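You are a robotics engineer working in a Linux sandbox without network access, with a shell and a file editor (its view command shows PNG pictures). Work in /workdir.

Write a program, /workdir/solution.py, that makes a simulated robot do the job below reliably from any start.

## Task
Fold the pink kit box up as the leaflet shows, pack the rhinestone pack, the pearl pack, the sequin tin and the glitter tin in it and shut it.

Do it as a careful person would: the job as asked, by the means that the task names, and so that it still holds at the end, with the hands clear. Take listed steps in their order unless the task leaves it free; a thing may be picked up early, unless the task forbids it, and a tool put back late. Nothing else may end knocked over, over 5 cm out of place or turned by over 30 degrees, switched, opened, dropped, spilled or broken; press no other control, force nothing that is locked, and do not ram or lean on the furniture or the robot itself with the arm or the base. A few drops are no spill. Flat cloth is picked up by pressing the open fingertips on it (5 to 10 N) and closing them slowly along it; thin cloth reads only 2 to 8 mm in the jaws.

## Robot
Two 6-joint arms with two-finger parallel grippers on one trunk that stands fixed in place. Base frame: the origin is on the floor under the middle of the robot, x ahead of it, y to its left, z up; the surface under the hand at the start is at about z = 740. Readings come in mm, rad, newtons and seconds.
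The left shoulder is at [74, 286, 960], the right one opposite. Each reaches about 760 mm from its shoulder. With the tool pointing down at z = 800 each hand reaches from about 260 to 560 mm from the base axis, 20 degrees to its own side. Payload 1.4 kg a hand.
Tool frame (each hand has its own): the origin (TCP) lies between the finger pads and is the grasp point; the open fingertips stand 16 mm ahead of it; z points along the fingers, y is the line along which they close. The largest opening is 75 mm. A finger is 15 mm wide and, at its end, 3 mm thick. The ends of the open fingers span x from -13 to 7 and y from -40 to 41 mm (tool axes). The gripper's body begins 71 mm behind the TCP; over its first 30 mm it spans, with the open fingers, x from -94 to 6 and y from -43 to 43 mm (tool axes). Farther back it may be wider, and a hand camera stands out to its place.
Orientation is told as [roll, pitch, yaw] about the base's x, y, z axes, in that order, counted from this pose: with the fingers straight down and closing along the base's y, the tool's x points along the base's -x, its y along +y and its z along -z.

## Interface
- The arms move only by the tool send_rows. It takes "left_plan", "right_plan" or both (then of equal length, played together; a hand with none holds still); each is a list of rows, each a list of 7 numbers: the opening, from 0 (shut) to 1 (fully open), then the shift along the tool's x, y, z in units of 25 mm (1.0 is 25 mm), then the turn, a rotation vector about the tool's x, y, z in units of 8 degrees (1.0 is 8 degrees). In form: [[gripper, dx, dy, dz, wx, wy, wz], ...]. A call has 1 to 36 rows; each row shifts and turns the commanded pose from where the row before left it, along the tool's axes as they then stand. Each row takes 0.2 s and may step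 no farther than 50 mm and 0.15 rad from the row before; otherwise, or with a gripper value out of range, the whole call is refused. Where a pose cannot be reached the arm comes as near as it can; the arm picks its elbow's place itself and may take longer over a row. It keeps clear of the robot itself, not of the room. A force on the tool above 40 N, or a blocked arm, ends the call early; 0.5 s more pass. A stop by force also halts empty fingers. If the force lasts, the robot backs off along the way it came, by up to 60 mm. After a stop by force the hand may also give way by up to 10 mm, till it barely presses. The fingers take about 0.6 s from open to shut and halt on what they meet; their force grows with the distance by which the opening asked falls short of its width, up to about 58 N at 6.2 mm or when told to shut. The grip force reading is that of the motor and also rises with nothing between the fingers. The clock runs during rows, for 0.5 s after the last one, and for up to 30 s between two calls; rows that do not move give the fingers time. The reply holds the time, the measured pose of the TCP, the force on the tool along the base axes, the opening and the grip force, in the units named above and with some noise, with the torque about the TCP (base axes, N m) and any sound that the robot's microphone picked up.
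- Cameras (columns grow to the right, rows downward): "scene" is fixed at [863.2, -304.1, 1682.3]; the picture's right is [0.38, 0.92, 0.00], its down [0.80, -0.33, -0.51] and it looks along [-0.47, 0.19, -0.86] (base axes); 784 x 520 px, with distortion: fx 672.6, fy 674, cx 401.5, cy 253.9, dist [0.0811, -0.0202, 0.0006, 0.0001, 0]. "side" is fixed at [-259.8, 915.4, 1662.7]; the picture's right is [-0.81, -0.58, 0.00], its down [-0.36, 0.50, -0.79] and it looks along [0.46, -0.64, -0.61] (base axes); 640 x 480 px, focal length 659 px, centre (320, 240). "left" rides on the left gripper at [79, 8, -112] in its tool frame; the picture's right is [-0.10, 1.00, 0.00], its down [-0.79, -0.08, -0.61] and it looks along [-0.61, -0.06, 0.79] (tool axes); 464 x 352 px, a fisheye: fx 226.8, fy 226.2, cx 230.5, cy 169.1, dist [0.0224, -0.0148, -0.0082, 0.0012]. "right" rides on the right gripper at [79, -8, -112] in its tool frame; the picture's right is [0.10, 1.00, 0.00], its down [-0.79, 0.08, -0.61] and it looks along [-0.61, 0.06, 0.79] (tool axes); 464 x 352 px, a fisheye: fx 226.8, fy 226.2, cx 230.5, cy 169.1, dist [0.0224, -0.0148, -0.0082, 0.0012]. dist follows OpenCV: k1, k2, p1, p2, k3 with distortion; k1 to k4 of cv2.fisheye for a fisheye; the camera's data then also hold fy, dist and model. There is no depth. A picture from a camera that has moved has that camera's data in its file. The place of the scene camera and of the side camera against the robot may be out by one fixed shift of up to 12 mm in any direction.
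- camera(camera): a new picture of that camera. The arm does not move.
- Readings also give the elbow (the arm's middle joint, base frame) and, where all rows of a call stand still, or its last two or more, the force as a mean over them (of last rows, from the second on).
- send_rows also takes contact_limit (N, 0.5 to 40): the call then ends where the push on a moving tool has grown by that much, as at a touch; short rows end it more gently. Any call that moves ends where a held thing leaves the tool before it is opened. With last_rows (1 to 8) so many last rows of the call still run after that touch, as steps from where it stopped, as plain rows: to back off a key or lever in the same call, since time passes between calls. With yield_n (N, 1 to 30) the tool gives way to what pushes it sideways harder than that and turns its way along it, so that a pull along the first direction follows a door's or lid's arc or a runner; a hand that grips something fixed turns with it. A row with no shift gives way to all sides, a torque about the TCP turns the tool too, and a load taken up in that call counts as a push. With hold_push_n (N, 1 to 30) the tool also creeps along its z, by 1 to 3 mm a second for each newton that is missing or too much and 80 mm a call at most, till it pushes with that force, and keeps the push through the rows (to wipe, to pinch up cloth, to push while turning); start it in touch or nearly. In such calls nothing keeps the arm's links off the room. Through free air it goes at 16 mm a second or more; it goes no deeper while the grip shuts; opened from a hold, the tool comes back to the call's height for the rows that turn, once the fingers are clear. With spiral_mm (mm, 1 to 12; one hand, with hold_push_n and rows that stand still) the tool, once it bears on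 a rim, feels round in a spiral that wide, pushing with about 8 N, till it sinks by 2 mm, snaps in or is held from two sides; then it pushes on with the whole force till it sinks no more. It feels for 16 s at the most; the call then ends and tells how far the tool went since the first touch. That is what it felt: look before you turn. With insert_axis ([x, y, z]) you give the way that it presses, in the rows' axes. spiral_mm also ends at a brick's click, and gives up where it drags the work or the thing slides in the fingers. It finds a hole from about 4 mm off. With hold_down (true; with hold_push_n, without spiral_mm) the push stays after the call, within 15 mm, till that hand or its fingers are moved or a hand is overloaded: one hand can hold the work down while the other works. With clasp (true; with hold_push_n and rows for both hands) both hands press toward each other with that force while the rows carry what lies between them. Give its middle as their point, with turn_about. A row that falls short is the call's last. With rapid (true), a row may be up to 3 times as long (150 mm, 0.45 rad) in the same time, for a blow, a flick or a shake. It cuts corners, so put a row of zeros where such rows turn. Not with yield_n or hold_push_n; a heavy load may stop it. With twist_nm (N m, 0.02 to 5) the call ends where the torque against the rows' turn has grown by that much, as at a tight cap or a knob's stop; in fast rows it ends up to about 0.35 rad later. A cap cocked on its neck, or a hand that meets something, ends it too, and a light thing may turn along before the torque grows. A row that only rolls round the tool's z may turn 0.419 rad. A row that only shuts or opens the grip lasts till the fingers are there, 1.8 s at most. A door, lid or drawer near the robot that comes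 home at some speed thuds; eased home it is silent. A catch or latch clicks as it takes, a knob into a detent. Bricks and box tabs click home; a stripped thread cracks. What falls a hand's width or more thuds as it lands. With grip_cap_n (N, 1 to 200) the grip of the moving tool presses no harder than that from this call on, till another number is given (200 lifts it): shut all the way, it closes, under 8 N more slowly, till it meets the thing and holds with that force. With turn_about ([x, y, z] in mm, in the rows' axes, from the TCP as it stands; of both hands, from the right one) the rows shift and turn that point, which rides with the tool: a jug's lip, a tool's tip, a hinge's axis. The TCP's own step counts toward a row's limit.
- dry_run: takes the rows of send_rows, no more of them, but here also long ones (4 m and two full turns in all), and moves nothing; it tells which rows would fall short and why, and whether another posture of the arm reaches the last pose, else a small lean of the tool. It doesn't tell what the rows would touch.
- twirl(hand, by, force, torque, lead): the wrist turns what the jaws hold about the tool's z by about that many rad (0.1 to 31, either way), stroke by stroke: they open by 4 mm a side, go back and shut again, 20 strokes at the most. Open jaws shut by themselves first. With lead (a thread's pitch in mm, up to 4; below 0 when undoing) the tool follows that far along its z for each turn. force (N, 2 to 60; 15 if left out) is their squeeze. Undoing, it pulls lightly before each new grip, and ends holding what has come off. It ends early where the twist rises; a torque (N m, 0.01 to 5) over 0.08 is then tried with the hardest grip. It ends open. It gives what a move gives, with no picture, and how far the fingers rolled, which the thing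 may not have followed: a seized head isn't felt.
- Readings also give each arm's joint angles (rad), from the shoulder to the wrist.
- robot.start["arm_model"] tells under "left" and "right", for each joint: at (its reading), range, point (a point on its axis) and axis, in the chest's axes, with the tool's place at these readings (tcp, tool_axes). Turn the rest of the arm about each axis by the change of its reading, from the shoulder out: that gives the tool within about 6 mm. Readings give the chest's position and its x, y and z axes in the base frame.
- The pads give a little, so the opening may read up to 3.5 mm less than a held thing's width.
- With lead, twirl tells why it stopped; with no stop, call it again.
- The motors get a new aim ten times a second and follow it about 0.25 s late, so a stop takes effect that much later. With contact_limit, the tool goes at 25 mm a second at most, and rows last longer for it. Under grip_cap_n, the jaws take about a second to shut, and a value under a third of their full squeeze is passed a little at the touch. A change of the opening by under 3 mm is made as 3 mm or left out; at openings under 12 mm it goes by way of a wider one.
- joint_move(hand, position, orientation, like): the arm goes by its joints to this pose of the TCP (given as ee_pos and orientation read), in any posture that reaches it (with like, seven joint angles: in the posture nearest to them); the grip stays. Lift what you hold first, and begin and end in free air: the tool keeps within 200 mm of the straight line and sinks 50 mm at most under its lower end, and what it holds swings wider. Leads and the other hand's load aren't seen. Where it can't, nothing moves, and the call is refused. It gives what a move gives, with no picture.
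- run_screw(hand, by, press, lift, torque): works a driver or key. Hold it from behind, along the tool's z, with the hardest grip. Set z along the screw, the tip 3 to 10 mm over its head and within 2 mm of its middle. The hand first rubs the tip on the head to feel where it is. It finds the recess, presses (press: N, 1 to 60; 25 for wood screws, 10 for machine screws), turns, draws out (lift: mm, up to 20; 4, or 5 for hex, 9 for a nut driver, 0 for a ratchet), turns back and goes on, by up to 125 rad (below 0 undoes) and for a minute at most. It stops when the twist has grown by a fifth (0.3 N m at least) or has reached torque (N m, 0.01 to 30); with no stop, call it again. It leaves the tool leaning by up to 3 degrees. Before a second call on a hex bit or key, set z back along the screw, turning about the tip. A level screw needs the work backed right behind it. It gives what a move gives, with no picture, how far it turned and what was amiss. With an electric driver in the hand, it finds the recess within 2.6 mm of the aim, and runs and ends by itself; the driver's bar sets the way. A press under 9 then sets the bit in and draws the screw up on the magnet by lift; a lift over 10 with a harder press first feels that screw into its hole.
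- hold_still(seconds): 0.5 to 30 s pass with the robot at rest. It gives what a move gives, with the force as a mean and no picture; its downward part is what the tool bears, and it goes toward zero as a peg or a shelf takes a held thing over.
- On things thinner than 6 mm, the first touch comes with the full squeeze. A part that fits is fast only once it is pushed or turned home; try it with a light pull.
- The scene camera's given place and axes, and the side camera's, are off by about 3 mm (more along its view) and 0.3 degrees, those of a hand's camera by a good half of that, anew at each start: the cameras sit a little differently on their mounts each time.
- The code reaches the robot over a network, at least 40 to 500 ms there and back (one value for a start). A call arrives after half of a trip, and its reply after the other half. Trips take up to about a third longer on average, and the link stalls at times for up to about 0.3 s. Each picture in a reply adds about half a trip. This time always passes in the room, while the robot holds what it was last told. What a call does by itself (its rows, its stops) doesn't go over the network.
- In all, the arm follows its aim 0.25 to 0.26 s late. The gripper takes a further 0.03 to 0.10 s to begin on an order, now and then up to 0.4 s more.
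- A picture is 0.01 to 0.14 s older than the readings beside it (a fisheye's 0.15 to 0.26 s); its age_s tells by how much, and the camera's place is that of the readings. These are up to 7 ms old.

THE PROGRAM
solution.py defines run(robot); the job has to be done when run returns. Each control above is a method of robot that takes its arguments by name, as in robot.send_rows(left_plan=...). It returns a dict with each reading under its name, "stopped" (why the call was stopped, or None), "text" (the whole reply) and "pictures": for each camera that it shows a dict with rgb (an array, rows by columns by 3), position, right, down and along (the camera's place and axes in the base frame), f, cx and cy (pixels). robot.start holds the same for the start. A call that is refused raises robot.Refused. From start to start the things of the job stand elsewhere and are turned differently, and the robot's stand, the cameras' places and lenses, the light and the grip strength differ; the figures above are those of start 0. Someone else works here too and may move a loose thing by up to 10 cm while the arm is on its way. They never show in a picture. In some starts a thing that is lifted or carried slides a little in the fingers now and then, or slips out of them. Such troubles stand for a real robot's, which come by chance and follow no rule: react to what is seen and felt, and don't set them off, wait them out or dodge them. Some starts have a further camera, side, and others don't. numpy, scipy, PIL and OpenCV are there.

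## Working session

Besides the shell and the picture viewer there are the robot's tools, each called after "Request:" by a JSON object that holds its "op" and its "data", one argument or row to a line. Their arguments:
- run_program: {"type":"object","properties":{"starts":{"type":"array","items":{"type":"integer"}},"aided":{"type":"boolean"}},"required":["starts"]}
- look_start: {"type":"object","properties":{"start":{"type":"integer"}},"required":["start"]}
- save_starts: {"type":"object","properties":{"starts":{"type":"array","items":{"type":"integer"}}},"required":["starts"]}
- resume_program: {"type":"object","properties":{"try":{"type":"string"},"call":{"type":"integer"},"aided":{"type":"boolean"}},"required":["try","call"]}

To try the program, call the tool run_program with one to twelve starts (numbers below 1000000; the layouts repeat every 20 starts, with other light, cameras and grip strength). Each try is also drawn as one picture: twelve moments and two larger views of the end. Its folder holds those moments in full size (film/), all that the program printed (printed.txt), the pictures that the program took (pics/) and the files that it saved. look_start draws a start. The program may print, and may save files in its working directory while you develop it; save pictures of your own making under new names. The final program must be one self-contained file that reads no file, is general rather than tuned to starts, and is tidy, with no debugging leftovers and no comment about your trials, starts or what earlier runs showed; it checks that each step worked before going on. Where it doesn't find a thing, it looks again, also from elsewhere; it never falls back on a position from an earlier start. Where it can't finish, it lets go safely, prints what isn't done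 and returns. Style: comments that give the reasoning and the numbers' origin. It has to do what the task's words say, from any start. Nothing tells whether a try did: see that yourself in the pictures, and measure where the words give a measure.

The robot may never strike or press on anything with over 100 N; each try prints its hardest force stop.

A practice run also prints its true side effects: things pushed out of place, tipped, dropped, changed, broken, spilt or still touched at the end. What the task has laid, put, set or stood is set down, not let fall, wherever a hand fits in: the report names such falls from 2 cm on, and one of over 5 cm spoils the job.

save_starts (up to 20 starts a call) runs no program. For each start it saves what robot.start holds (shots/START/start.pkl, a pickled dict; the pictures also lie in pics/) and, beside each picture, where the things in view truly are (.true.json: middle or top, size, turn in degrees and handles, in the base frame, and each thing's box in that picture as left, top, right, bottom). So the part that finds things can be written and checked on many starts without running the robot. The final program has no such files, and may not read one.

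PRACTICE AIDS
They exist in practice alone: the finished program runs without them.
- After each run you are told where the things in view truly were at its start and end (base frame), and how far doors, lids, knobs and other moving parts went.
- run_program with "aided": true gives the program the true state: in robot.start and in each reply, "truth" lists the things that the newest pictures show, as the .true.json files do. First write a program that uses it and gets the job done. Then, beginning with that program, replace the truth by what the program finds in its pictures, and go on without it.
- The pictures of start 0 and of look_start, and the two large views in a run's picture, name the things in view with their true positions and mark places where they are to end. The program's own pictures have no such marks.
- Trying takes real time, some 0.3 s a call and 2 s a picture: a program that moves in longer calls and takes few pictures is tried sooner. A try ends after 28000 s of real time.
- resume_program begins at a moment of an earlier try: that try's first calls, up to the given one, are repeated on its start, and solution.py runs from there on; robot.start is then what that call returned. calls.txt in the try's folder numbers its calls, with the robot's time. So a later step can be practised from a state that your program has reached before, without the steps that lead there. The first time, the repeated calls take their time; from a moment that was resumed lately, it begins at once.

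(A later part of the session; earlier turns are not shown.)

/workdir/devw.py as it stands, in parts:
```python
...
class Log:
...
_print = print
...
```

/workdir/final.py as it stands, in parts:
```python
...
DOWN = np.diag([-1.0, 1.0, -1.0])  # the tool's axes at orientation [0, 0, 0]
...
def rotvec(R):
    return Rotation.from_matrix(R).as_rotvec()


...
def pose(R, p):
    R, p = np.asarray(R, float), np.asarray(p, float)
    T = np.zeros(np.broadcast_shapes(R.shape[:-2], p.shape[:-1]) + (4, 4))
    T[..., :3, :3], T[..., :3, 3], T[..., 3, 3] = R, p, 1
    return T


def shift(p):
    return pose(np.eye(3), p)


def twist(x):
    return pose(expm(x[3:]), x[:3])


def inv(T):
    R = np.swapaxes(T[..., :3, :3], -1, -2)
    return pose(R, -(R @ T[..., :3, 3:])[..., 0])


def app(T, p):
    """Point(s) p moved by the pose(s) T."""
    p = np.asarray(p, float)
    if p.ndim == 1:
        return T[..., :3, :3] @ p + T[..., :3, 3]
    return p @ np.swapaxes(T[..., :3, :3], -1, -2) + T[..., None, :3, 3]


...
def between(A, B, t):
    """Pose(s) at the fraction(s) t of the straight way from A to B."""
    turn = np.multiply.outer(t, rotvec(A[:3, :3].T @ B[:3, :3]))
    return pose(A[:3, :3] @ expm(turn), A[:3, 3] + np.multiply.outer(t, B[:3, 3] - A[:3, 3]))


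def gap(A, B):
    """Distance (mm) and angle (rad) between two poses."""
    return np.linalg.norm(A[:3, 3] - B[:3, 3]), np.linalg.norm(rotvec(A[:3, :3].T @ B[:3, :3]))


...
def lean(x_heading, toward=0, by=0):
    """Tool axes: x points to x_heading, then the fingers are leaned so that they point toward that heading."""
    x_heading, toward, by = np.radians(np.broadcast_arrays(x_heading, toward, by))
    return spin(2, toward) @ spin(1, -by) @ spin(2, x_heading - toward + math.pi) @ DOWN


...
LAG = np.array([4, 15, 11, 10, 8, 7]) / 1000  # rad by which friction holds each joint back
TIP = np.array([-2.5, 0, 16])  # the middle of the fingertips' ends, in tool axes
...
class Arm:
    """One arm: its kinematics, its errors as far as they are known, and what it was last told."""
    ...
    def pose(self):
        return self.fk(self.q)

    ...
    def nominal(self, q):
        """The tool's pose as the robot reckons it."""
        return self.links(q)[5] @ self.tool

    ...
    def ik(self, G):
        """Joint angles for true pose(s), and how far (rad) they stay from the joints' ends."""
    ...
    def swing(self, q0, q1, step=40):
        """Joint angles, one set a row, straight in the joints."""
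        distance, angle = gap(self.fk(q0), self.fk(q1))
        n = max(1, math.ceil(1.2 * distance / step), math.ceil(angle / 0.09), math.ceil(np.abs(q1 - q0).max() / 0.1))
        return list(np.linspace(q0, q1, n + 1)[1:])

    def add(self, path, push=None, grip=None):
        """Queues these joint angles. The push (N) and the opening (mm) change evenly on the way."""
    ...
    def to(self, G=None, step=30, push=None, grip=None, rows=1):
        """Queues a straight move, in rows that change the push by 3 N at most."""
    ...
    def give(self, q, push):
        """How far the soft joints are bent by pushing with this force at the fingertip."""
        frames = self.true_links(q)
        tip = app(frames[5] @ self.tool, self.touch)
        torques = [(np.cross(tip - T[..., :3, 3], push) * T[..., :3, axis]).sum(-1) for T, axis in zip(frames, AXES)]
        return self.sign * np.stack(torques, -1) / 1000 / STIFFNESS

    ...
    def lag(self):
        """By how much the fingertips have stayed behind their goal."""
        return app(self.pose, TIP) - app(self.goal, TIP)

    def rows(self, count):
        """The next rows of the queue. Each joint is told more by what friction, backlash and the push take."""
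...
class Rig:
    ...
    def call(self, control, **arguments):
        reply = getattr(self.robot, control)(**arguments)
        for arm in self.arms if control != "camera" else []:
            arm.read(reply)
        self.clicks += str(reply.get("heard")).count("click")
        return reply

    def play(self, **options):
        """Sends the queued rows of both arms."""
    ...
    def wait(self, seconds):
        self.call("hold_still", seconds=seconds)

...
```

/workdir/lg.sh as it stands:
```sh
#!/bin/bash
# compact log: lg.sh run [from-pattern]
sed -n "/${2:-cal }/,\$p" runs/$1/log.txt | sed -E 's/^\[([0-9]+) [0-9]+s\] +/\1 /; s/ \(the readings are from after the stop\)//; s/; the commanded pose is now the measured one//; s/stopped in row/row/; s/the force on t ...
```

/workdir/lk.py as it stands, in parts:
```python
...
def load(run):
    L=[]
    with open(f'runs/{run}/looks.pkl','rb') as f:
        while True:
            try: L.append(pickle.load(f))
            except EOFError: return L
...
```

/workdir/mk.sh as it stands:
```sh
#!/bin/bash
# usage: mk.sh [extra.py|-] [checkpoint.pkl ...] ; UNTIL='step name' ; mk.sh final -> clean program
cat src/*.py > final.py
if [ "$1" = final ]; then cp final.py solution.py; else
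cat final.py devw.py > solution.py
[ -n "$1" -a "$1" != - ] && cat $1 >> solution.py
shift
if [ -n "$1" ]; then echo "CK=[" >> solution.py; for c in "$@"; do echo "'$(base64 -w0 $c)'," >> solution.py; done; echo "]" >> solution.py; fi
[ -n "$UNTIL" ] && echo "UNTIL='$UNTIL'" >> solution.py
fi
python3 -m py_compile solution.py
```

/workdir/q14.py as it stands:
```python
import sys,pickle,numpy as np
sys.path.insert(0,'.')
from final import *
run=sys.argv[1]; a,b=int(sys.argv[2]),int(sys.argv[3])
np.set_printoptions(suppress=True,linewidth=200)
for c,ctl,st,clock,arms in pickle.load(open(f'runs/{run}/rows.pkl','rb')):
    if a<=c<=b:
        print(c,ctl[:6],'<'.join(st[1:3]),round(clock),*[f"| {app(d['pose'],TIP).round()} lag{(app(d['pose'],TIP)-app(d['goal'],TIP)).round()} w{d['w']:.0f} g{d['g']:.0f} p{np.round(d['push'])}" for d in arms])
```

```bash
cd /workdir && python3 q14.py 082_start90 875 895 | cut -c1-200; cat src/06_find.py; grep -n "def find_thing" -A22 src/08_start.py
```

```text
875 send_r travel<park 1732 | [303. 430. 914.] lag[-2. -1. -0.] w75 g0 p[0. 0. 0.] | [ 303. -368.  914.] lag[-3.  3. -0.] w51 g0 p[0. 0. 0.]
878 send_r travel<pick 1738 | [ 268. -107.  817.] lag[-0.  3. -1.] w75 g0 p[0. 0. 0.] | [ 303. -368.  914.] lag[-3.  3. -0.] w51 g0 p[0. 0. 0.]
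879 hold_s view<view_ 1739 | [ 268. -106.  816.] lag[-1.  3. -2.] w75 g0 p[0. 0. 0.] | [ 303. -368.  914.] lag[-3.  3. -0.] w51 g0 p[0. 0. 0.]
881 send_r travel<pick 1744 | [ 264. -108.  812.] lag[-0.  2. -6.] w75 g0 p[0. 0. 0.] | [ 302. -368.  914.] lag[-3.  3. -0.] w51 g0 p[0. 0. 0.]
882 hold_s view<view_ 1745 | [ 264. -108.  812.] lag[-0.  2. -6.] w75 g0 p[0. 0. 0.] | [ 302. -368.  914.] lag[-3.  3. -0.] w51 g0 p[0. 0. 0.]
884 send_r pick<pack 1748 | [ 265. -115.  753.] lag[0. 1. 0.] w63 g0 p[0. 0. 0.] | [ 302. -368.  914.] lag[-3.  3. -0.] w51 g0 p[0. 0. 0.]
885 send_r pick<pack 1750 | [ 264. -113.  747.] lag[-1.  3. -5.] w41 g19 p[0. 0. 0.] | [ 302. -368.  914.] lag[-3.  3. -0.] w51 g0 p[0. 0. 0.]
886 send_r travel<carry 1754 | [293. -31. 829.] lag[ -47. -134.    6.] w4 g0 p[0. 0. 0.] | [ 302. -368.  914.] lag[-3.  3. -1.] w51 g0 p[0. 0. 0.]
887 joint_ play<travel 1755 | [293. -32. 829.] lag[-1. -1. -0.] w0 g27 p[0. 0. 0.] | [ 302. -367.  914.] lag[ 0.  0. -0.] w51 g0 p[0. 0. 0.]
888 joint_ play<travel 1756 | [293. -32. 829.] lag[-1. -1. -0.] w0 g27 p[0. 0. 0.] | [ 302. -367.  914.] lag[ 0.  0. -0.] w51 g0 p[0. 0. 0.]
889 send_r travel<park 1760 | [306. 430. 916.] lag[ 1. -1.  2.] w0 g28 p[0. 0. 0.] | [ 302. -368.  914.] lag[-0. -0. -0.] w51 g0 p[0. 0. 0.]
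892 send_r travel<pick 1766 | [305. 430. 916.] lag[ 0. -1.  1.] w0 g27 p[0. 0. 0.] | [280. -60. 815.] lag[-3. -0. -2.] w74 g0 p[0. 0. 0.]
893 hold_s view<view_ 1767 | [305. 430. 916.] lag[ 0. -1.  1.] w0 g27 p[0. 0. 0.] | [279. -60. 815.] lag[-3. -0. -3.] w74 g0 p[0. 0. 0.]
895 send_r release<let_go 1770 | [305. 430. 916.] lag[ 0. -1.  1.] w0 g27 p[0. 0. 0.] | [281. -60. 913.] lag[-1. -1.  1.] w74 g0 p[0. 0. 0.]
# ---------------------------------------------------------------- finding things

LEVEL = 750.5  # the middle of the card where it lies on the board: table 740, board 9, half of 3
BOARD = np.array([170, 440])  # half the board's sides


def search(views, outlines, evidence, around, reach, yaws, cell=4):
    """The level pose near a point at which these outlines best cover the evidence, with none round them."""
    rim = 6  # cells
    k = math.ceil((max(np.linalg.norm(p, axis=1).max() for p in outlines) * 1.2) / cell) + rim
    m = math.ceil(reach / cell)
    y, x = grid(*[cell * np.arange(-k - m, k + m + 1)] * 2)
    around = np.r_[around[:2], LEVEL]
    points, side = around + np.column_stack([x, y, 0 * x]), 2 * (k + m) + 1
    maps = [(evidence(view.colours(view.project(points).reshape(side, side, 2)))
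             * view.sees(points).reshape(side, side)).astype("f4") for view in views]
    best = -np.inf, None
    for yaw in yaws:
        score = 0
        for view, found in zip(views, maps):
            eye, shape = view.T[:3, 3] - around, np.zeros((2 * k + 1,) * 2, "f4")
            for p in (outline @ rot(Z, yaw).T for outline in outlines):
                p = eye + (p - eye) * (eye[2] / np.maximum(eye[2] - p[:, 2:], 20))  # as it shows on the plane
                cv2.fillPoly(shape, [np.int32((p[:, :2] / cell + k) * 16)], 1.0, shift=4)
            ring = cv2.dilate(shape, np.ones((2 * rim + 1,) * 2)) - shape
            score = score + cv2.matchTemplate(found, shape / shape.sum() - ring / ring.sum(), cv2.TM_CCORR)
        if score.max() > best[0]:
            j, i = np.unravel_index(score.argmax(), score.shape)
            best = score.max(), pose(rot(Z, yaw), around + cell * np.array([i - m, j - m, 0]))
    return best[1]


def search_box(views, box, reach, turn):
    """The box, folded as it is believed to be, moved to where the views show card of that shape."""
    outlines = list(Box(np.eye(4), box.angles).outlines().values())
    yaws = heading(box.T[:3, 0]) + np.arange(-turn, turn + 1, 3)
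    return Box(search(views, outlines, lambda rgb: is_card(rgb) - 1.0 * is_board(rgb), box.T[:3, 3], reach, yaws), box.angles)


def search_board(views, box):
    """The pose of the board under the blank, with its axes running like the blank's."""
    outline = np.array([[-1, -1, 0], [1, -1, 0], [1, 1, 0], [-1, 1, 0]]) * np.r_[BOARD, 0]
    T = box.T
    for reach, turns, cell in ((200, np.arange(-30, 31, 2), 6), (12, np.arange(-2, 2.1, 0.5), 2.5)):
        T = search(views, [outline], lambda rgb: 2.0 * is_board(rgb) + is_card(rgb) - 1, T[:3, 3], reach,
                   heading(T[:3, 0]) + turns, cell)
    return T


def inside(board, points):
    """How far these points lie inside the board's edge."""
    return (BOARD - np.abs(app(inv(board), points)[..., :2])).min(-1)


class Thing:
    """A pack or a tin, 18 mm high. T is the pose of its middle where it was last seen."""

    WAYS = np.array([polar(1, angle) for angle in range(0, 360, 15)])

    def __init__(self, name, half, hues, least_saturation):
        self.name, self.half, self.hues, self.least_saturation = name, np.array(half), hues, least_saturation
        self.round = half[0] == half[1]
        rim = self.half * (self.WAYS if self.round else self.WAYS / np.abs(self.WAYS).max(1, keepdims=True))
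        self.corners = np.array([[x, y, z] for x, y in rim for z in (-9, 9)])
        self.T = self.in_box = None  # in_box: its pose in the box's frame, once it is packed

    def place(self, box):
        return self.T if self.in_box is None else box.T @ self.in_box

    def balls(self):
        """Two balls that cover it."""
        return app(self.T, np.outer([-1, 1], np.diff(self.half) * Y)), np.full(2, 23 if self.round else 27)

    def room(self, box, middles, radii):
        """How far these balls stay from it."""
        p = np.abs(app(inv(self.place(box)), middles))
        beside = (np.hypot(p[..., 0], p[..., 1]) - self.half[0] if self.round
                  else np.linalg.norm(np.maximum(p[..., :2] - self.half, 0), axis=-1))
        return (np.hypot(np.maximum(beside, 0), np.maximum(p[..., 2] - 9, 0)) - radii).min(-1)

    def patch(self, view, board):
        """The best patch of its colour and about its size, on or near the board: merit, outline and place."""
        hue, saturation, value = hue_saturation_value(view.smooth)
        teal = hue[is_board(view.smooth)]
        # Green and blue lie next to the board's teal, which shifts with the light.
        other = np.abs(hue - (np.median(teal) if len(teal) > 3000 else 180)) > 19
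        mask = (hue > self.hues[0]) & (hue < self.hues[1]) & other & (saturation > self.least_saturation) & (value > 0.08)
        mask = cv2.morphologyEx(np.uint8(mask), cv2.MORPH_OPEN, np.ones((3, 3)))
        mask = cv2.morphologyEx(mask, cv2.MORPH_CLOSE, np.ones((5, 5)))  # across the print
        patches = []
        for contour in cv2.findContours(mask, cv2.RETR_EXTERNAL, cv2.CHAIN_APPROX_NONE)[0]:
            area, outline = cv2.contourArea(contour), contour[:, 0].astype(float)
            if area > 60:
                middle = view.on_plane(outline.mean(0), LEVEL + 7.5)[0]
                u, v, _ = app(inv(board), middle)
                share = area / cv2.contourArea(cv2.convexHull(view.project(middle + self.corners).astype("f4")))
                # The table ends just short of the board on the robot's side, and the floor there is brown.
                if 0.3 < share < 1.5 and -185 < u < BOARD[0] + 120 and abs(v) < BOARD[1] + 200:
                    solid = area / cv2.contourArea(cv2.convexHull(contour))
                    patches.append((area * min(share, 1 / share) * solid, outline, middle))
        return max(patches, key=lambda patch: patch[0], default=None)

    def find(self, views, board, box):
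        """Fits its pose to its outline in these views. Returns whether any of them shows it."""
        sights = [(view, *patch) for view in views if (patch := self.patch(view, board))]
        if not sights:
            return False
        middle = max(sights, key=lambda sight: sight[1])[3]
        sights = [(view, (outline @ self.WAYS.T).max(0)) for view, _, outline, at in sights if np.linalg.norm(at - middle) < 45]
        # It lies flat on the box's floor, the board or the table, or else it leans on the board's edge.
        in_box, depth = (np.abs(app(inv(box.T), middle)[:2]) < 80).all(), inside(board, middle)
        middle[2] = LEVEL + (10.5 if in_box else 7.5 if depth > 10 else -1.5 if depth < -45 else 4)
        spread = np.array([4, 0.15, 0.15]) if -45 <= depth <= 10 else np.array([0.5, 0.01, 0.01])

        def placed(x):
            return pose(expm([x[4], x[5], 0]) @ spin(2, x[2]), middle + x[[0, 1, 3]])

        def misfit(x, shown):
            corners = app(placed(x), self.corners)
            reaches = [(view.project(corners) @ self.WAYS.T).max(0) - reach for view, reach in sights]
            return np.r_[np.concatenate(reaches) * shown / 2, x[3:] / spread]

        def solve(x, shown):
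            return least_squares(misfit, x, args=(shown,), loss="soft_l1", f_scale=0.7,
                                 x_scale=np.r_[5, 5, 0.2, spread], max_nfev=25)

        yaws = [0] if self.round else np.radians([0, 45, 90, 135])
        x = min((solve([0, 0, yaw, 0, 0, 0], 1) for yaw in yaws), key=lambda fit: fit.cost).x
        corners, frames = app(placed(x), self.corners), list(box.frames().values())
        shown = [view.sees(corners, frames)[(view.project(corners) @ self.WAYS.T).argmax(0)] for view, _ in sights]
        self.T = placed(solve(x, 0.1 + 0.9 * np.concatenate(shown)).x)
        return True


def kit():
    return [Thing("rhinestone pack", (21, 30), (248, 322), 0.3),  # purple
            Thing("pearl pack", (21, 30), (85, 165), 0.25),  # green
            Thing("sequin tin", (22.5, 22.5), (200, 245), 0.42),  # blue
            Thing("glitter tin", (22.5, 22.5), (24, 64), 0.5)]  # gold


60:def find_thing(rig, thing):
61-    """Looks for it with the fixed cameras, then from above the box and from along the board."""
62-    rig.park(*rig.arms)
63-    if thing.find(rig.look(), rig.board, rig.box):
64-        return
65-    for point in [app(rig.board, [0, v, 0]) for v in (-240, -420)] + [rig.box.T[:3, 3], app(rig.board, [0, 250, 0])]:
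66-        with rig.recovering():
67-            if thing.find([rig.peer(point, 300 * Z)] + rig.fixed_views(), rig.board, rig.box):
68-                return
69-    raise Failed(f"the {thing.name} is not seen")
70-
71-
72-def get_ready(rig):
73-    find_blank(rig)
74-    for arm in (rig.right, rig.left):
75-        calibrate(rig, arm)
76-    for thing in rig.things:
77-        if thing.T is None:
78-            find_thing(rig, thing)
79-
80-
```

```bash
cd /workdir && grep -l "LEFT\|held thing left.*carry" runs/*/log.txt | head -0; grep -H "held thing left.*carry" runs/*/log.txt | cut -c1-200; cat > q16.py <<'E'
import sys,pickle,numpy as np
sys.path.insert(0,'.')
from final import *
for run in sys.argv[1:]:
    R=pickle.load(open(f'runs/{run}/rows.pkl','rb'))
    for k in (0,1):
        out=[];last=None;n=0
        for c,ctl,st,clock,arms in R:
            d=arms[k]
            if st[1]=='travel' and (last is None or np.abs(d['goal']-last).max()>1e-3):
                n+=1
                if st[2]=='park': out.append(f"{c}[{n}]({np.linalg.norm(app(d['pose'],TIP)-app(d['goal'],TIP)):.0f},{np.degrees(gap(d['pose'],d['goal'])[1]):.1f})"); n=0
            last=d['goal']
        print(run,'LR'[k],*out)
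E
python3 q16.py 082_start{99,86,88}; grep MARK runs/082_start86/log.txt | cut -c1-50
```

```text
runs/062_start45/log.txt:[838 1846s] STOP stopped in row 6 (right hand): the held thing left the tool; the commanded pose is now the measured one @ travel<carry<pack<run
runs/066_start46/log.txt:[919 2108s] STOP stopped in row 5 (right hand): the held thing left the tool; the commanded pose is now the measured one @ travel<carry<pack<run
runs/071_start75/log.txt:[806 1896s] STOP stopped in row 4 (right hand): the held thing left the tool; the commanded pose is now the measured one @ travel<carry<pack<run
runs/082_start90/log.txt:[886 1754s] STOP stopped in row 11 (left hand): the held thing left the tool; the commanded pose is now the measured one @ travel<carry<pack<run
082_start99 L 126[13](2,0.5) 279[2](3,1.4) 449[3](3,0.3) 461[2](2,0.5) 477[3](3,0.5) 500[4](3,0.6) 515[2](3,0.6) 539[3](2,0.5) 663[5](1,0.4) 876[2](1,0.3) 937[2](1,0.3) 962[2](1,0.3) 987[2](2,0.3) 1012[2](2,0.5) 1037[2](2,0.6) 1083[3](2,0.4) 1169[2](5,0.5)
082_start99 R 70[16](4,1.8) 470[2](2,0.3) 486[2](1,0.4) 506[3](5,0.7) 521[3](5,1.6) 533[2](4,0.4) 579[2](2,0.2) 894[4](1,0.4) 912[4](2,0.3) 931[4](7,2.0) 956[4](6,1.8) 981[4](8,2.6) 1006[4](10,2.8) 1031[4](11,3.4) 1068[6](7,0.5) 1170[2](2,0.9)
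082_start86 L 267[16](3,1.4) 414[3](7,1.2) 429[3](3,1.8) 444[3](4,1.9) 459[3](5,2.3) 474[3](5,2.2) 497[4](6,1.5) 512[2](7,1.1) 537[3](6,1.8) 671[5](1,0.4) 797[3](1,0.1) 933[4](2,0.2) 999[3](2,0.3) 1013[2](1,0.4) 1046[2](2,0.4) 1060[2](2,0.1)
082_start86 R 60[14](3,0.9) 423[2](2,0.2) 438[2](1,0.3) 453[2](0,0.1) 468[2](0,0.2) 483[2](2,0.1) 519[5](4,1.1) 531[2](2,0.6) 579[2](2,0.5) 948[3](2,0.1) 963[3](2,0.2) 978[3](3,0.2) 986[2](2,0.7) 1047[2](3,0.1) 1055[2](4,0.8)
082_start88 L 126[14](1,0.2) 260[2](5,0.5) 389[3](6,0.4) 415[3](3,0.2) 439[4](4,0.3) 454[2](4,0.2) 722[7](1,0.4) 844[4](1,0.3) 940[2](2,0.4) 954[2](2,0.3)
082_start88 R 65[15](2,0.3) 144[2](2,0.7) 409[3](2,0.1) 424[2](3,0.2) 445[3](1,0.3) 460[3](2,0.2) 472[2](1,0.4) 544[2](2,0.3) 859[3](2,0.5) 874[3](1,0.1) 890[3](1,0.2) 905[3](2,0.1) 941[2](2,0.4) 949[2](1,0.2)
[120 184s] MARK making room true: 
[120 184s] MARK the sides true: 
[408 799s] MARK the ears true: ls83 rs83
[518 1259s] MARK the front wall true: ls76 lfe95 l
[536 1318s] MARK the inner wall true: fw51 wt10 iw
[584 1427s] MARK the lid flap true: fw90 wt84 iw96
[670 1604s] MARK the left lid wing true: fw90 wt84
[796 1862s] MARK the right lid wing true: fw90 wt8
[932 2140s] MARK packing the rhinestone pack true:
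[947 2175s] MARK packing the pearl pack true: fw90
[962 2208s] MARK packing the sequin tin true: fw90
[977 2239s] MARK packing the glitter tin true: fw9
[998 2286s] MARK shutting the lid true: fw90 wt83 
[1070 2489s] MARK end true: fw90 wt82 iw98 bw88 li
```

```bash
cd /workdir && cp -r src src_082 && cat > d1.py <<'E'

def EXTRA(rig):
    arm = rig.right
    A = pose(lean(170, -10, 10), [300, -370, 930]); B = pose(lean(260, -10, 0), [420, -200, 880]); C = pose(lean(120, 20, 25), [400, -120, 900])
    def mk(dec):
        def rows(self, count):
            rows, steps, self.queue = [], self.queue[:count], self.queue[count:]
            for q, push, grip in steps + steps[-1:] * (count - len(steps)):
                self.way = np.clip(self.way + (q - self.sent[0]) / 0.002, -1, 1)
                self.sent = q, push, grip
                T = self.nominal(np.clip(q + (LAG - self.backlash) * self.way + self.give(q, push), self.limits[:, 0] + 0.02, self.limits[:, 1] - 0.02))
                distance, angle = gap(self.command, T)
                T = between(self.command, T, min(1, 49 / max(distance, 1e-6), 0.147 / max(angle, 1e-6)))
                step = inv(self.command) @ T
                row = np.round(np.r_[step[:3, 3] / 25, np.degrees(rotvec(step[:3, :3])) / 8], dec)
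                self.command = self.command @ twist(np.r_[25 * row[:3], np.radians(8 * row[3:])])
                rows.append([float(v) for v in np.r_[np.clip(grip / 75, 0, 1), row]])
            return rows
        return rows
    def go(G): arm.add(arm.swing(arm.q_goal, arm.ik(G)[0])); rig.play()
    def rep(tag):
        D = arm.pose @ inv(arm.goal); _print(tag, arm.lag().round(1), np.degrees(rotvec(D[:3, :3])).round(2), Log.clock)
    def anchor():
        r = rig.call("joint_move", hand=arm.hand, position=arm.command[:3, 3].tolist(), orientation=Rotation.from_matrix(arm.command[:3, :3] @ DOWN).as_euler("xyz").tolist(), like=np.insert(arm.motors, 2, 0).tolist())
    go(A)
    for dec in (9, 3, 2):
        Arm.rows = mk(dec)
        for i in range(4):
            go(B); arm.to(shift(-40 * Z) @ B, 6); rig.play(); go(C); go(A); rep(f'dec {dec} loop {i}')
        anchor(); rep('anchored')
E
./mk.sh d1.py
```

```text
(no output)
```

Request:
{"op": "run_program", "data": {
  "starts": [99],
  "aided": true
}}

```text
start 99: the program ran to its end; ended at 205 s after 52 calls; force stops 0; side effects: none; picture: runs/083_start99/film.png
truly, at the start (base frame, mm): pink kit box middle [422.0, 193.0, 750.0], turned 0.0 degrees; rhinestone pack middle [378.0, -250.0, 757.0], turned -17.0 degrees; pink kit box inside top [422.0, 194.0, 752.0], turned 0.0 degrees; pearl pack middle [481.0, -218.0, 758.0], turned 142.0 degrees; sequin tin middle [400.0, -75.0, 758.0], turned 63.0 degrees; glitter tin middle [290.0, -150.0, 758.0], turned -160.0 degrees; pink kit box left front ear middle [314.0, 80.0, 750.0], turned to -0.0 degrees (shut 90.0, open 0.0); pink kit box left side middle [314.0, 193.0, 750.0], turned to -0.0 degrees (shut 90.0, open 0.0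); pink kit box front wall middle [422.0, 79.0, 750.0], turned to -0.0 degrees (shut 90.0, open 0.0); pink kit box wall top middle [422.0, 49.0, 750.0], turned to 0.0 degrees (shut 90.0, open 0.0); pink kit box inner wall middle [422.0, 20.0, 750.0], turned to 0.0 degrees (shut 90.0, open 0.0); teal project board middle [422.0, 194.0, 744.0], turned -90.0 degrees; pink kit box left back ear middle [314.0, 305.0, 750.0], turned to 0.0 degrees (shut 90.0, open 0.0); pink kit box right front ear middle [530.0, 80.0, 750.0], turned to -0.0 degrees (shut 90.0, open 0.0); pink kit box back wall middle [422.0, 306.0, 750.0], turned to -0.0 degrees (shut 90.0, open 0.0); pink kit box right side middle [530.0, 192.0, 750.0], turned to -0.0 degrees (shut 90.0, open 0.0)
truly, at the end (base frame, mm): pink kit box middle [422.0, 193.0, 750.0], turned 0.0 degrees; rhinestone pack middle [378.0, -250.0, 757.0], turned -17.0 degrees; pink kit box inside top [422.0, 194.0, 752.0], turned 0.0 degrees; pearl pack middle [481.0, -218.0, 758.0], turned 142.0 degrees; sequin tin middle [400.0, -75.0, 758.0], turned 63.0 degrees; glitter tin middle [290.0, -150.0, 758.0], turned -160.0 degrees; pink kit box left front ear middle [314.0, 80.0, 750.0], turned to -0.0 degrees (shut 90.0, open 0.0); pink kit box left side middle [314.0, 193.0, 750.0], turned to -0.0 degrees (shut 90.0, open 0.0); pink kit box front wall middle [422.0, 79.0, 750.0], turned to -0.0 degrees (shut 90.0, open 0.0); pink kit box wall top middle [422.0, 49.0, 750.0], turned to 0.0 degrees (shut 90.0, open 0.0); pink kit box inner wall middle [422.0, 20.0, 750.0], turned to 0.0 degrees (shut 90.0, open 0.0); teal project board middle [422.0, 194.0, 744.0], turned -90.0 degrees; pink kit box left back ear middle [314.0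, 305.0, 750.0], turned to 0.0 degrees (shut 90.0, open 0.0); pink kit box right front ear middle [530.0, 80.0, 750.0], turned to -0.0 degrees (shut 90.0, open 0.0); pink kit box back wall middle [422.0, 306.0, 750.0], turned to -0.0 degrees (shut 90.0, open 0.0); pink kit box right side middle [530.0, 192.0, 750.0], turned to -0.0 degrees (shut 90.0, open 0.0)
truly, parts that move: pink kit box left front ear turns from 90 (shut) to 0 (open) degrees: -0 at the start, -0 to -0 on the way, -0 at the end; pink kit box left side turns from 90 (shut) to 0 (open) degrees: -0 at the start, -0 to -0 on the way, -0 at the end; pink kit box front wall turns from 90 (shut) to 0 (open) degrees: -0 at the start, -0 to -0 on the way, -0 at the end; pink kit box wall top turns from 90 (shut) to 0 (open) degrees: 0 at the start, 0 to 0 on the way, 0 at the end; pink kit box inner wall turns from 90 (shut) to 0 (open) degrees: 0 at the start, 0 to 0 on the way, 0 at the end; pink kit box left back ear turns from 90 (shut) to 0 (open) degrees: 0 at the start, 0 to 0 on the way, 0 at the end; pink kit box right front ear turns from 90 (shut) to 0 (open) degrees: -0 at the start, -0 to -0 on the way, -0 at the end; pink kit box back wall turns from 90 (shut) to 0 (open) degrees: -0 at the start, -0 to -0 on the way, -0 at the end
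dec 9 loop 0 [ 0.4 -0.9  2.5] [-0.11 -0.5  -0.1 ] 18.5
dec 9 loop 1 [ 1.7 -0.4  3.9] [-0.1  -0.81  0.15] 35.2
dec 9 loop 2 [ 2.2 -2.   2.3] [-0.15 -0.55 -0.1 ] 51.8
dec 9 loop 3 [ 1.8 -0.7  3.7] [-0.12 -0.62 -0.1 ] 68.4
anchored [ 1.8 -0.7  3.5] [-0.12 -0.56  0.02] 69.4
dec 3 loop 0 [ 0.7 -0.3  1.5] [-0.06 -0.4  -0.1 ] 86.1
dec 3 loop 1 [ 1.1 -1.7  1.3] [-0.11 -0.44 -0.1 ] 102.9
dec 3 loop 2 [-0.5 -1.   1.7] [ 0.04 -0.2   0.09] 119.6
dec 3 loop 3 [ 1.5 -0.1  2.8] [ 0.07 -0.43 -0.19] 136.2
anchored [ 1.6 -0.2  3.3] [ 0.02 -0.54 -0.08] 137.1
dec 2 loop 0 [0.5 0.5 2.3] [-0.02 -0.17 -0.11] 153.8
dec 2 loop 1 [-1.  -0.8  1.7] [-0.15 -0.32  0.06] 170.6
dec 2 loop 2 [-0.7 -0.3  2.4] [ 0.2  -0.6   0.19] 187.3
dec 2 loop 3 [-1.6 -0.   3.2] [-0.23 -0.65  0.12] 204.1
anchored [-0.7  0.   3.8] [-0.24 -0.76  0.06] 205.0
```

```bash
cd /workdir && cat > q17.py <<'E'
import sys,pickle,numpy as np
sys.path.insert(0,'.')
from final import *
run=sys.argv[1]; k=int(sys.argv[2]); a,b=int(sys.argv[3]),int(sys.argv[4])
np.set_printoptions(suppress=True,linewidth=200)
for c,ctl,st,clock,arms in pickle.load(open(f'runs/{run}/rows.pkl','rb')):
    if a<=c<=b:
        d=arms[k]; D=d['pose']@inv(d['goal'])
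        print(c,ctl[:6],'<'.join(st[1:3]).ljust(22),round(clock),app(d['pose'],TIP).round(),'lag',(d['pose'][:3,3]-d['goal'][:3,3]).round(1),np.degrees(rotvec(D[:3,:3])).round(1),f"w{d['w']:.0f}",d['motors'].round(2))
E
python3 q17.py 082_start99 1 905 1010
```

```text
905 send_r travel<carry           1960 [350.  28. 825.] lag [-0.4  0.1  0.8] [-0.2 -0.1  0.3] w42 [ 0.92  0.8   1.25  1.04  1.56 -0.74]
906 send_r carry<pack             1963 [349.  27. 753.] lag [-0.8 -0.8 -0.5] [-0.3 -0.   0.4] w42 [ 0.92  0.91  1.35  0.83  1.56 -0.75]
907 send_r carry<pack             1966 [350.  27. 822.] lag [-0.2 -1.  -2.2] [-0.5  0.   0.5] w52 [ 0.92  0.8   1.25  1.03  1.56 -0.75]
908 hold_s view<view_             1967 [349.  28. 822.] lag [-0.8 -0.4 -2.2] [-0.5  0.   0.6] w52 [ 0.92  0.8   1.25  1.03  1.56 -0.75]
912 send_r travel<park            1974 [ 307. -371.  916.] lag [1.4 0.3 1. ] [-0.  -0.2  0.1] w52 [-0.33 -0.08  2.09  0.92  1.51 -0.18]
915 send_r travel<peer            1980 [434. -84. 905.] lag [ 1.  -0.   0.7] [-0.2 -0.1  0.2] w74 [0.31 0.46 1.55 1.02 1.28 1.75]
916 hold_s view<view_             1981 [434. -84. 905.] lag [ 1.  -0.   0.7] [-0.2 -0.1  0.2] w74 [0.31 0.46 1.55 1.02 1.28 1.75]
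920 send_r travel<peer            1990 [ 394. -176.  896.] lag [-13.3  -2.6  -8.8] [  6.7  -1.9 -23.8] w74 [ 0.55  0.32  1.75  0.96  1.74 -1.02]
921 send_r travel<peer            1992 [ 407. -176.  903.] lag [ 0.1 -1.3 -2. ] [-0.   0.1 -0. ] w74 [ 0.58  0.3   1.78  0.96  1.81 -1.42]
922 hold_s view<view_             1994 [ 407. -176.  903.] lag [ 0.1 -1.3 -2. ] [-0.   0.1 -0. ] w74 [ 0.58  0.3   1.78  0.96  1.81 -1.42]
926 send_r travel<peer            2002 [425.  37. 906.] lag [ 0.8 -0.4 -0.2] [-0.1  0.1  0.3] w74 [0.56 0.8  1.   1.24 1.28 1.44]
927 hold_s view<view_             2004 [425.  37. 906.] lag [ 1.1 -0.2  0.3] [-0.1  0.   0.3] w74 [0.56 0.8  1.   1.24 1.28 1.44]
931 send_r travel<park            2009 [ 311. -367.  915.] lag [5.8 3.2 0.7] [ 0.3 -1.   1.7] w74 [-0.32 -0.08  2.09  0.9   1.5  -0.2 ]
932 send_r travel<peer            2016 [ 311. -368.  915.] lag [5.3 2.8 0.5] [ 0.3 -1.   1.7] w74 [-0.32 -0.08  2.09  0.9   1.5  -0.2 ]
933 hold_s view<view_             2017 [ 311. -368.  915.] lag [5.3 2.8 0.5] [ 0.3 -1.   1.7] w74 [-0.32 -0.08  2.09  0.9   1.5  -0.2 ]
937 send_r travel<park            2024 [ 311. -368.  915.] lag [5.3 2.8 0.5] [ 0.3 -1.   1.7] w74 [-0.32 -0.08  2.09  0.9   1.5  -0.2 ]
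940 send_r travel<peer            2030 [433. -85. 903.] lag [-0.  -1.7 -1.3] [0.  0.1 0.2] w74 [0.31 0.46 1.56 1.02 1.28 1.75]
941 hold_s view<view_             2032 [433. -85. 903.] lag [ 0.2 -1.6 -1.3] [0.  0.1 0.2] w74 [0.31 0.46 1.56 1.02 1.28 1.75]
945 send_r travel<peer            2040 [ 395. -177.  896.] lag [-13.3  -3.7  -8.6] [  6.6  -1.9 -23.7] w74 [ 0.55  0.32  1.76  0.96  1.74 -1.02]
946 send_r travel<peer            2042 [ 409. -175.  903.] lag [ 1.2 -0.7 -1.3] [-0.2 -0.1  0.1] w74 [ 0.58  0.3   1.78  0.96  1.81 -1.42]
947 hold_s view<view_             2044 [ 409. -175.  904.] lag [ 1.3 -0.6 -0.6] [-0.1 -0.2  0.1] w74 [ 0.58  0.3   1.78  0.96  1.81 -1.42]
951 send_r travel<peer            2053 [427.  34. 906.] lag [ 2.1 -2.6 -0.3] [0.1 0.1 0.2] w74 [0.55 0.8  1.   1.23 1.28 1.43]
952 hold_s view<view_             2054 [427.  34. 906.] lag [ 2.1 -2.6 -0.3] [0.1 0.1 0.2] w74 [0.55 0.8  1.   1.23 1.28 1.43]
956 send_r travel<park            2060 [ 311. -368.  914.] lag [ 5.3  3.1 -0.4] [ 0.3 -0.7  1.6] w74 [-0.32 -0.07  2.09  0.9   1.51 -0.19]
957 send_r travel<peer            2066 [ 310. -368.  914.] lag [ 4.6  3.1 -0.9] [ 0.4 -0.6  1.5] w74 [-0.32 -0.07  2.09  0.9   1.5  -0.19]
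958 hold_s view<view_             2067 [ 310. -368.  914.] lag [ 4.6  3.1 -0.9] [ 0.4 -0.6  1.5] w74 [-0.32 -0.07  2.09  0.9   1.5  -0.19]
962 send_r travel<park            2075 [ 310. -368.  914.] lag [ 4.6  3.1 -1. ] [ 0.4 -0.8  1.5] w74 [-0.32 -0.08  2.09  0.9   1.5  -0.19]
965 send_r travel<peer            2081 [436. -85. 904.] lag [ 2.7 -1.2  0. ] [-0.1  0.1  0.1] w74 [0.31 0.47 1.55 1.03 1.28 1.75]
966 hold_s view<view_             2082 [436. -85. 904.] lag [ 2.7 -1.2  0. ] [-0.1  0.1  0.1] w74 [0.31 0.47 1.55 1.03 1.28 1.75]
970 send_r travel<peer            2091 [ 396. -178.  896.] lag [-11.9  -4.4  -8.3] [  6.7  -1.7 -23.7] w74 [ 0.54  0.32  1.75  0.97  1.74 -1.03]
971 send_r travel<peer            2093 [ 410. -177.  904.] lag [ 2.6 -2.2 -0.8] [-0.  -0.1  0.2] w74 [ 0.57  0.3   1.78  0.96  1.81 -1.43]
972 hold_s view<view_             2094 [ 410. -177.  903.] lag [ 2.1 -2.6 -1.3] [-0.1 -0.   0.2] w74 [ 0.57  0.3   1.78  0.96  1.81 -1.43]
976 send_r travel<peer            2103 [427.  34. 906.] lag [ 2.5 -3.4 -0.1] [-0.1 -0.2 -0.1] w74 [0.55 0.79 1.01 1.23 1.28 1.44]
977 hold_s view<view_             2104 [427.  33. 906.] lag [ 2.1 -3.7 -0.2] [-0.1 -0.1 -0.1] w74 [0.55 0.79 1.01 1.23 1.28 1.44]
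981 send_r travel<park            2110 [ 313. -368.  915.] lag [ 7.2  2.4 -0.2] [ 0.5 -1.3  2.2] w74 [-0.32 -0.07  2.09  0.9   1.5  -0.21]
982 send_r travel<peer            2116 [ 312. -369.  914.] lag [ 6.8  2.1 -0.4] [ 0.5 -1.3  2.2] w74 [-0.32 -0.07  2.09  0.9   1.5  -0.21]
983 hold_s view<view_             2117 [ 312. -369.  915.] lag [6.9 2.  0. ] [ 0.5 -1.4  2.2] w74 [-0.32 -0.08  2.09  0.9   1.5  -0.21]
987 send_r travel<park            2125 [ 313. -368.  915.] lag [7.  2.4 0. ] [ 0.6 -1.4  2.2] w74 [-0.32 -0.08  2.09  0.9   1.49 -0.21]
990 send_r travel<peer            2131 [435. -87. 904.] lag [ 2.  -3.6 -0.4] [-0.2  0.   0.1] w74 [0.3  0.47 1.56 1.02 1.28 1.74]
991 hold_s view<view_             2132 [435. -87. 904.] lag [ 2.  -3.6 -0.4] [-0.2  0.   0.1] w74 [0.3  0.47 1.56 1.02 1.28 1.74]
995 send_r travel<peer            2141 [ 397. -178.  896.] lag [-11.2  -5.2  -8.2] [  6.8  -2.  -23.7] w74 [ 0.54  0.32  1.75  0.96  1.74 -1.03]
996 send_r travel<peer            2143 [ 410. -177.  904.] lag [ 2.7 -3.  -0.8] [ 0.  -0.1 -0.1] w74 [ 0.57  0.3   1.78  0.96  1.81 -1.42]
997 hold_s view<view_             2144 [ 410. -177.  904.] lag [ 2.7 -3.  -0.8] [ 0.  -0.1 -0.1] w74 [ 0.57  0.3   1.78  0.96  1.81 -1.42]
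1001 send_r travel<peer            2153 [427.  33. 904.] lag [ 2.7 -3.5 -1.5] [-0.1  0.1  0.2] w74 [0.55 0.8  1.   1.23 1.28 1.43]
1002 hold_s view<view_             2154 [427.  34. 905.] lag [ 2.8 -3.4 -0.6] [-0.1 -0.   0.2] w74 [0.55 0.8  1.   1.23 1.28 1.43]
1006 send_r travel<park            2160 [ 315. -369.  915.] lag [9.  1.6 0.4] [ 0.4 -1.4  2.3] w74 [-0.32 -0.07  2.08  0.9   1.5  -0.21]
1007 send_r travel<peer            2166 [ 314. -369.  915.] lag [8.7 1.6 0.1] [ 0.4 -1.3  2.4] w74 [-0.32 -0.07  2.08  0.9   1.5  -0.21]
1008 hold_s view<view_             2167 [ 314. -369.  915.] lag [8.7 1.6 0.1] [ 0.4 -1.3  2.4] w74 [-0.32 -0.07  2.08  0.9   1.5  -0.21]
```

```bash
cd /workdir && ./lg.sh 082_start99 'MARK packing the rh' | head -60; cat > d2.py <<'E'

def EXTRA(rig):
    arm = rig.right
    A = pose(lean(170, -10, 10), [300, -370, 930]); B = pose(lean(260, -10, 0), [420, -200, 880])
    qs = [np.array(x) for x in ([0.31, 0.46, 1.55, 1.02, 1.28, 1.75], [0.58, 0.3, 1.78, 0.96, 1.81, -1.42], [0.56, 0.8, 1., 1.24, 1.28, 1.44])]
    def go(G, a=arm): a.add(a.swing(a.q_goal, a.ik(G)[0] if G.ndim == 2 else G)); rig.play()
    def rep(tag):
        go(B); arm.to(shift([-20, 20, -30]) @ B, 5); rig.play()
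        D = arm.pose @ inv(arm.goal); _print(tag, arm.lag().round(1), np.degrees(rotvec(D[:3, :3])).round(2), Log.clock)
    def anchor():
        r = rig.call("joint_move", hand=arm.hand, position=arm.command[:3, 3].tolist(), orientation=Rotation.from_matrix(arm.command[:3, :3] @ DOWN).as_euler("xyz").tolist(), like=np.insert(arm.motors, 2, 0).tolist())
    L = pose(lean(190, 10, 10), [300, 430, 930]); go(L, rig.left)
    rep('start'); rep('start')
    for i in range(4):
        for q in qs: go(q)
        go(A)
    rep('loops'); rep('loops')
    for i in range(12): rig.wait(0.5)
    rep('waits')
    for i in range(6): go(shift([60, 0, 0]) @ L, rig.left); go(L, rig.left)
    rep('other arm')
    for i in range(4):
        for q in qs: go(q); rig.wait(0.5)
        go(A); go(shift([60, 0, 0]) @ L, rig.left); go(L, rig.left)
    rep('all'); rep('all')
    anchor(); rep('anchored'); rep('anchored')
E
./mk.sh d2.py
```

```text
875 MARK packing the rhinestone pack true: fw90 wt80 iw99 lf65 ls89 lfe90 lbe94 llw88 rs89 rfe90 rbe92 rlw94
878 find_th (379,62,4) e(0,2,-0)
878 find rhine find_t [ 380. -246.  755.] e[-1. -0. -2.] 23
878 plan pack: r 8 42
881 find rhine pick [ 377. -248.  750.] e[-4. -2. -7.] 1
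884 find rhine pick [ 379. -242.  753.] e[-2.  4. -4.] 0
893 pack (380,61,4)
893 find rhine pack [412.  34. 761.] e[-0.  1. -0.] 2
893 MARK packing the pearl pack true: fw90 wt80 iw99 lf65 ls89 lfe90 lbe94 llw88 rs89 rfe90 rbe92 rlw94
896 find_th (379,62,4) e(0,2,-0)
896 find pearl find_t [ 483. -206.  758.] e[-1.  8. -0.] 89
896 plan pack: r 1 42
899 find pearl pick [ 480. -214.  757.] e[-4. -1. -1.] 2
902 find pearl pick [ 482. -213.  758.] e[-2. -0. -0.] 1
911 pack (379,62,4) e(0,2,-0)
911 find pearl pack [348.  34. 760.] e[-3.  5. -1.] 6
911 MARK packing the sequin tin true: fw90 wt80 iw99 lf65 ls89 lfe90 lbe94 llw88 rs89 rfe90 rbe92 rlw94
914 find_th (379,62,4) e(0,2,-0)
914 find sequi find_t NO
919 find sequi find_t NO
925 find sequi find_t NO
930 find sequi find_t NO
936 find sequi find_t NO
936 letting go: the sequin tin is not seen
939 find_th (379,62,4) e(1,2,-0)
939 find sequi find_t NO
944 find sequi find_t NO
950 find sequi find_t NO
955 find sequi find_t NO
961 find sequi find_t NO
961 letting go: the sequin tin is not seen
964 find_th (379,62,4) e(0,2,-0)
964 find sequi find_t NO
969 find sequi find_t NO
975 find sequi find_t NO
980 find sequi find_t NO
986 find sequi find_t NO
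986 letting go: the sequin tin is not seen
989 find_th (379,61,4) e(0,2,-0)
989 find sequi find_t NO
994 find sequi find_t NO
1000 find sequi find_t NO
1005 find sequi find_t NO
1011 find sequi find_t NO
1011 letting go: the sequin tin is not seen
1014 find_th (380,62,4) e(1,2,-0)
1014 find sequi find_t NO
1019 find sequi find_t NO
1025 find sequi find_t NO
1030 find sequi find_t NO
1036 find sequi find_t NO
1036 letting go: the sequin tin is not seen
1039 find_th (380,62,4) e(1,2,-0)
1039 find sequi find_t NO
1044 find sequi find_t NO
1050 find sequi find_t NO
1055 find sequi find_t [401. -69. 758.] e[-2.  1. -0.] -63
1055 plan pack: r 3 45
1058 find sequi pick [401. -70. 758.] e[-2.  0. -0.] -64
1067 pack (380,61,4)
```

Request:
{"op": "run_program", "data": {
  "starts": [99],
  "aided": true
}}

```text
start 99: the program ran to its end; ended at 293 s after 98 calls; force stops 0; side effects: none; picture: runs/084_start99/film.png
truly, at the start (base frame, mm): pink kit box middle [422.0, 193.0, 750.0], turned 0.0 degrees; rhinestone pack middle [378.0, -250.0, 757.0], turned -17.0 degrees; pink kit box inside top [422.0, 194.0, 752.0], turned 0.0 degrees; pearl pack middle [481.0, -218.0, 758.0], turned 142.0 degrees; sequin tin middle [400.0, -75.0, 758.0], turned 63.0 degrees; glitter tin middle [290.0, -150.0, 758.0], turned -160.0 degrees; pink kit box left front ear middle [314.0, 80.0, 750.0], turned to -0.0 degrees (shut 90.0, open 0.0); pink kit box left side middle [314.0, 193.0, 750.0], turned to -0.0 degrees (shut 90.0, open 0.0); pink kit box front wall middle [422.0, 79.0, 750.0], turned to -0.0 degrees (shut 90.0, open 0.0); pink kit box wall top middle [422.0, 49.0, 750.0], turned to 0.0 degrees (shut 90.0, open 0.0); pink kit box inner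 wall middle [422.0, 20.0, 750.0], turned to 0.0 degrees (shut 90.0, open 0.0); teal project board middle [422.0, 194.0, 744.0], turned -90.0 degrees; pink kit box left back ear middle [314.0, 305.0, 750.0], turned to 0.0 degrees (shut 90.0, open 0.0); pink kit box right front ear middle [530.0, 80.0, 750.0], turned to -0.0 degrees (shut 90.0, open 0.0); pink kit box back wall middle [422.0, 306.0, 750.0], turned to -0.0 degrees (shut 90.0, open 0.0); pink kit box right side middle [530.0, 192.0, 750.0], turned to -0.0 degrees (shut 90.0, open 0.0)
truly, at the end (base frame, mm): pink kit box middle [422.0, 193.0, 750.0], turned 0.0 degrees; rhinestone pack middle [378.0, -250.0, 757.0], turned -17.0 degrees; pink kit box inside top [422.0, 194.0, 752.0], turned 0.0 degrees; pearl pack middle [481.0, -218.0, 758.0], turned 142.0 degrees; sequin tin middle [400.0, -75.0, 758.0], turned 63.0 degrees; glitter tin middle [290.0, -150.0, 758.0], turned -160.0 degrees; pink kit box left lid wing middle [325.0, 417.0, 750.0], turned to 0.0 degrees (shut 90.0, open 0.0); pink kit box left back ear middle [314.0, 305.0, 750.0], turned to 0.0 degrees (shut 90.0, open 0.0); pink kit box lid middle [422.0, 414.0, 750.0], turned to 0.0 degrees (shut 90.0, open 0.0); pink kit box inner wall middle [422.0, 20.0, 750.0], turned to 0.0 degrees (shut 90.0, open 0.0); pink kit box lid flap middle [422.0, 517.0, 750.0], turned to 0.0 degrees (shut 90.0, open 0.0); pink kit box back wall middle [422.0, 306.0, 750.0], turned to -0.0 degrees (shut 90.0, open 0.0); pink kit box wall top middle [422.0, 49.0, 750.0], turned to 0.0 degrees (shut 90.0, open 0.0); pink kit box right lid wing middle [520.0, 417.0, 750.0], turned to 0.0 degrees (shut 90.0, open 0.0); pink kit box front wall middle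 [422.0, 79.0, 750.0], turned to -0.0 degrees (shut 90.0, open 0.0); pink kit box left side middle [314.0, 193.0, 750.0], turned to -0.0 degrees (shut 90.0, open 0.0)
truly, parts that move: pink kit box left front ear turns from 90 (shut) to 0 (open) degrees: -0 at the start, -0 to -0 on the way, -0 at the end; pink kit box left side turns from 90 (shut) to 0 (open) degrees: -0 at the start, -0 to -0 on the way, -0 at the end; pink kit box front wall turns from 90 (shut) to 0 (open) degrees: -0 at the start, -0 to -0 on the way, -0 at the end; pink kit box wall top turns from 90 (shut) to 0 (open) degrees: 0 at the start, 0 to 0 on the way, 0 at the end; pink kit box inner wall turns from 90 (shut) to 0 (open) degrees: 0 at the start, 0 to 0 on the way, 0 at the end; pink kit box left back ear turns from 90 (shut) to 0 (open) degrees: 0 at the start, 0 to 0 on the way, 0 at the end; pink kit box right front ear turns from 90 (shut) to 0 (open) degrees: -0 at the start, -0 to -0 on the way, -0 at the end; pink kit box back wall turns from 90 (shut) to 0 (open) degrees: -0 at the start, -0 to -0 on the way, -0 at the end
start [ 1.5 -1.6 -0.1] [-0.1  -0.08  0.04] 9.7
start [-1.1 -2.9 -0.9] [-0.48  0.31 -0.13] 13.3
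loops [-2.8 -3.6 -1.7] [-0.32  0.26 -0.3 ] 114.4
loops [-2.7 -4.7 -2.3] [-0.48  0.31 -0.41] 118.2
waits [-4.8 -5.8 -3. ] [-0.67  0.73 -0.3 ] 135.9
other arm [-4.  -4.2 -2.2] [-0.57  0.52 -0.24] 155.2
all [-6.4 -6.1 -2.4] [-0.54  0.73 -0.41] 280.7
all [-5.6 -5.7 -2.4] [-0.73  0.58 -0.35] 284.3
anchored [-0.5 -2.5 -2.4] [-0.5   0.36 -0.24] 288.8
anchored [-2.5 -3.1 -4. ] [-0.73  0.57 -0.18] 292.5
```

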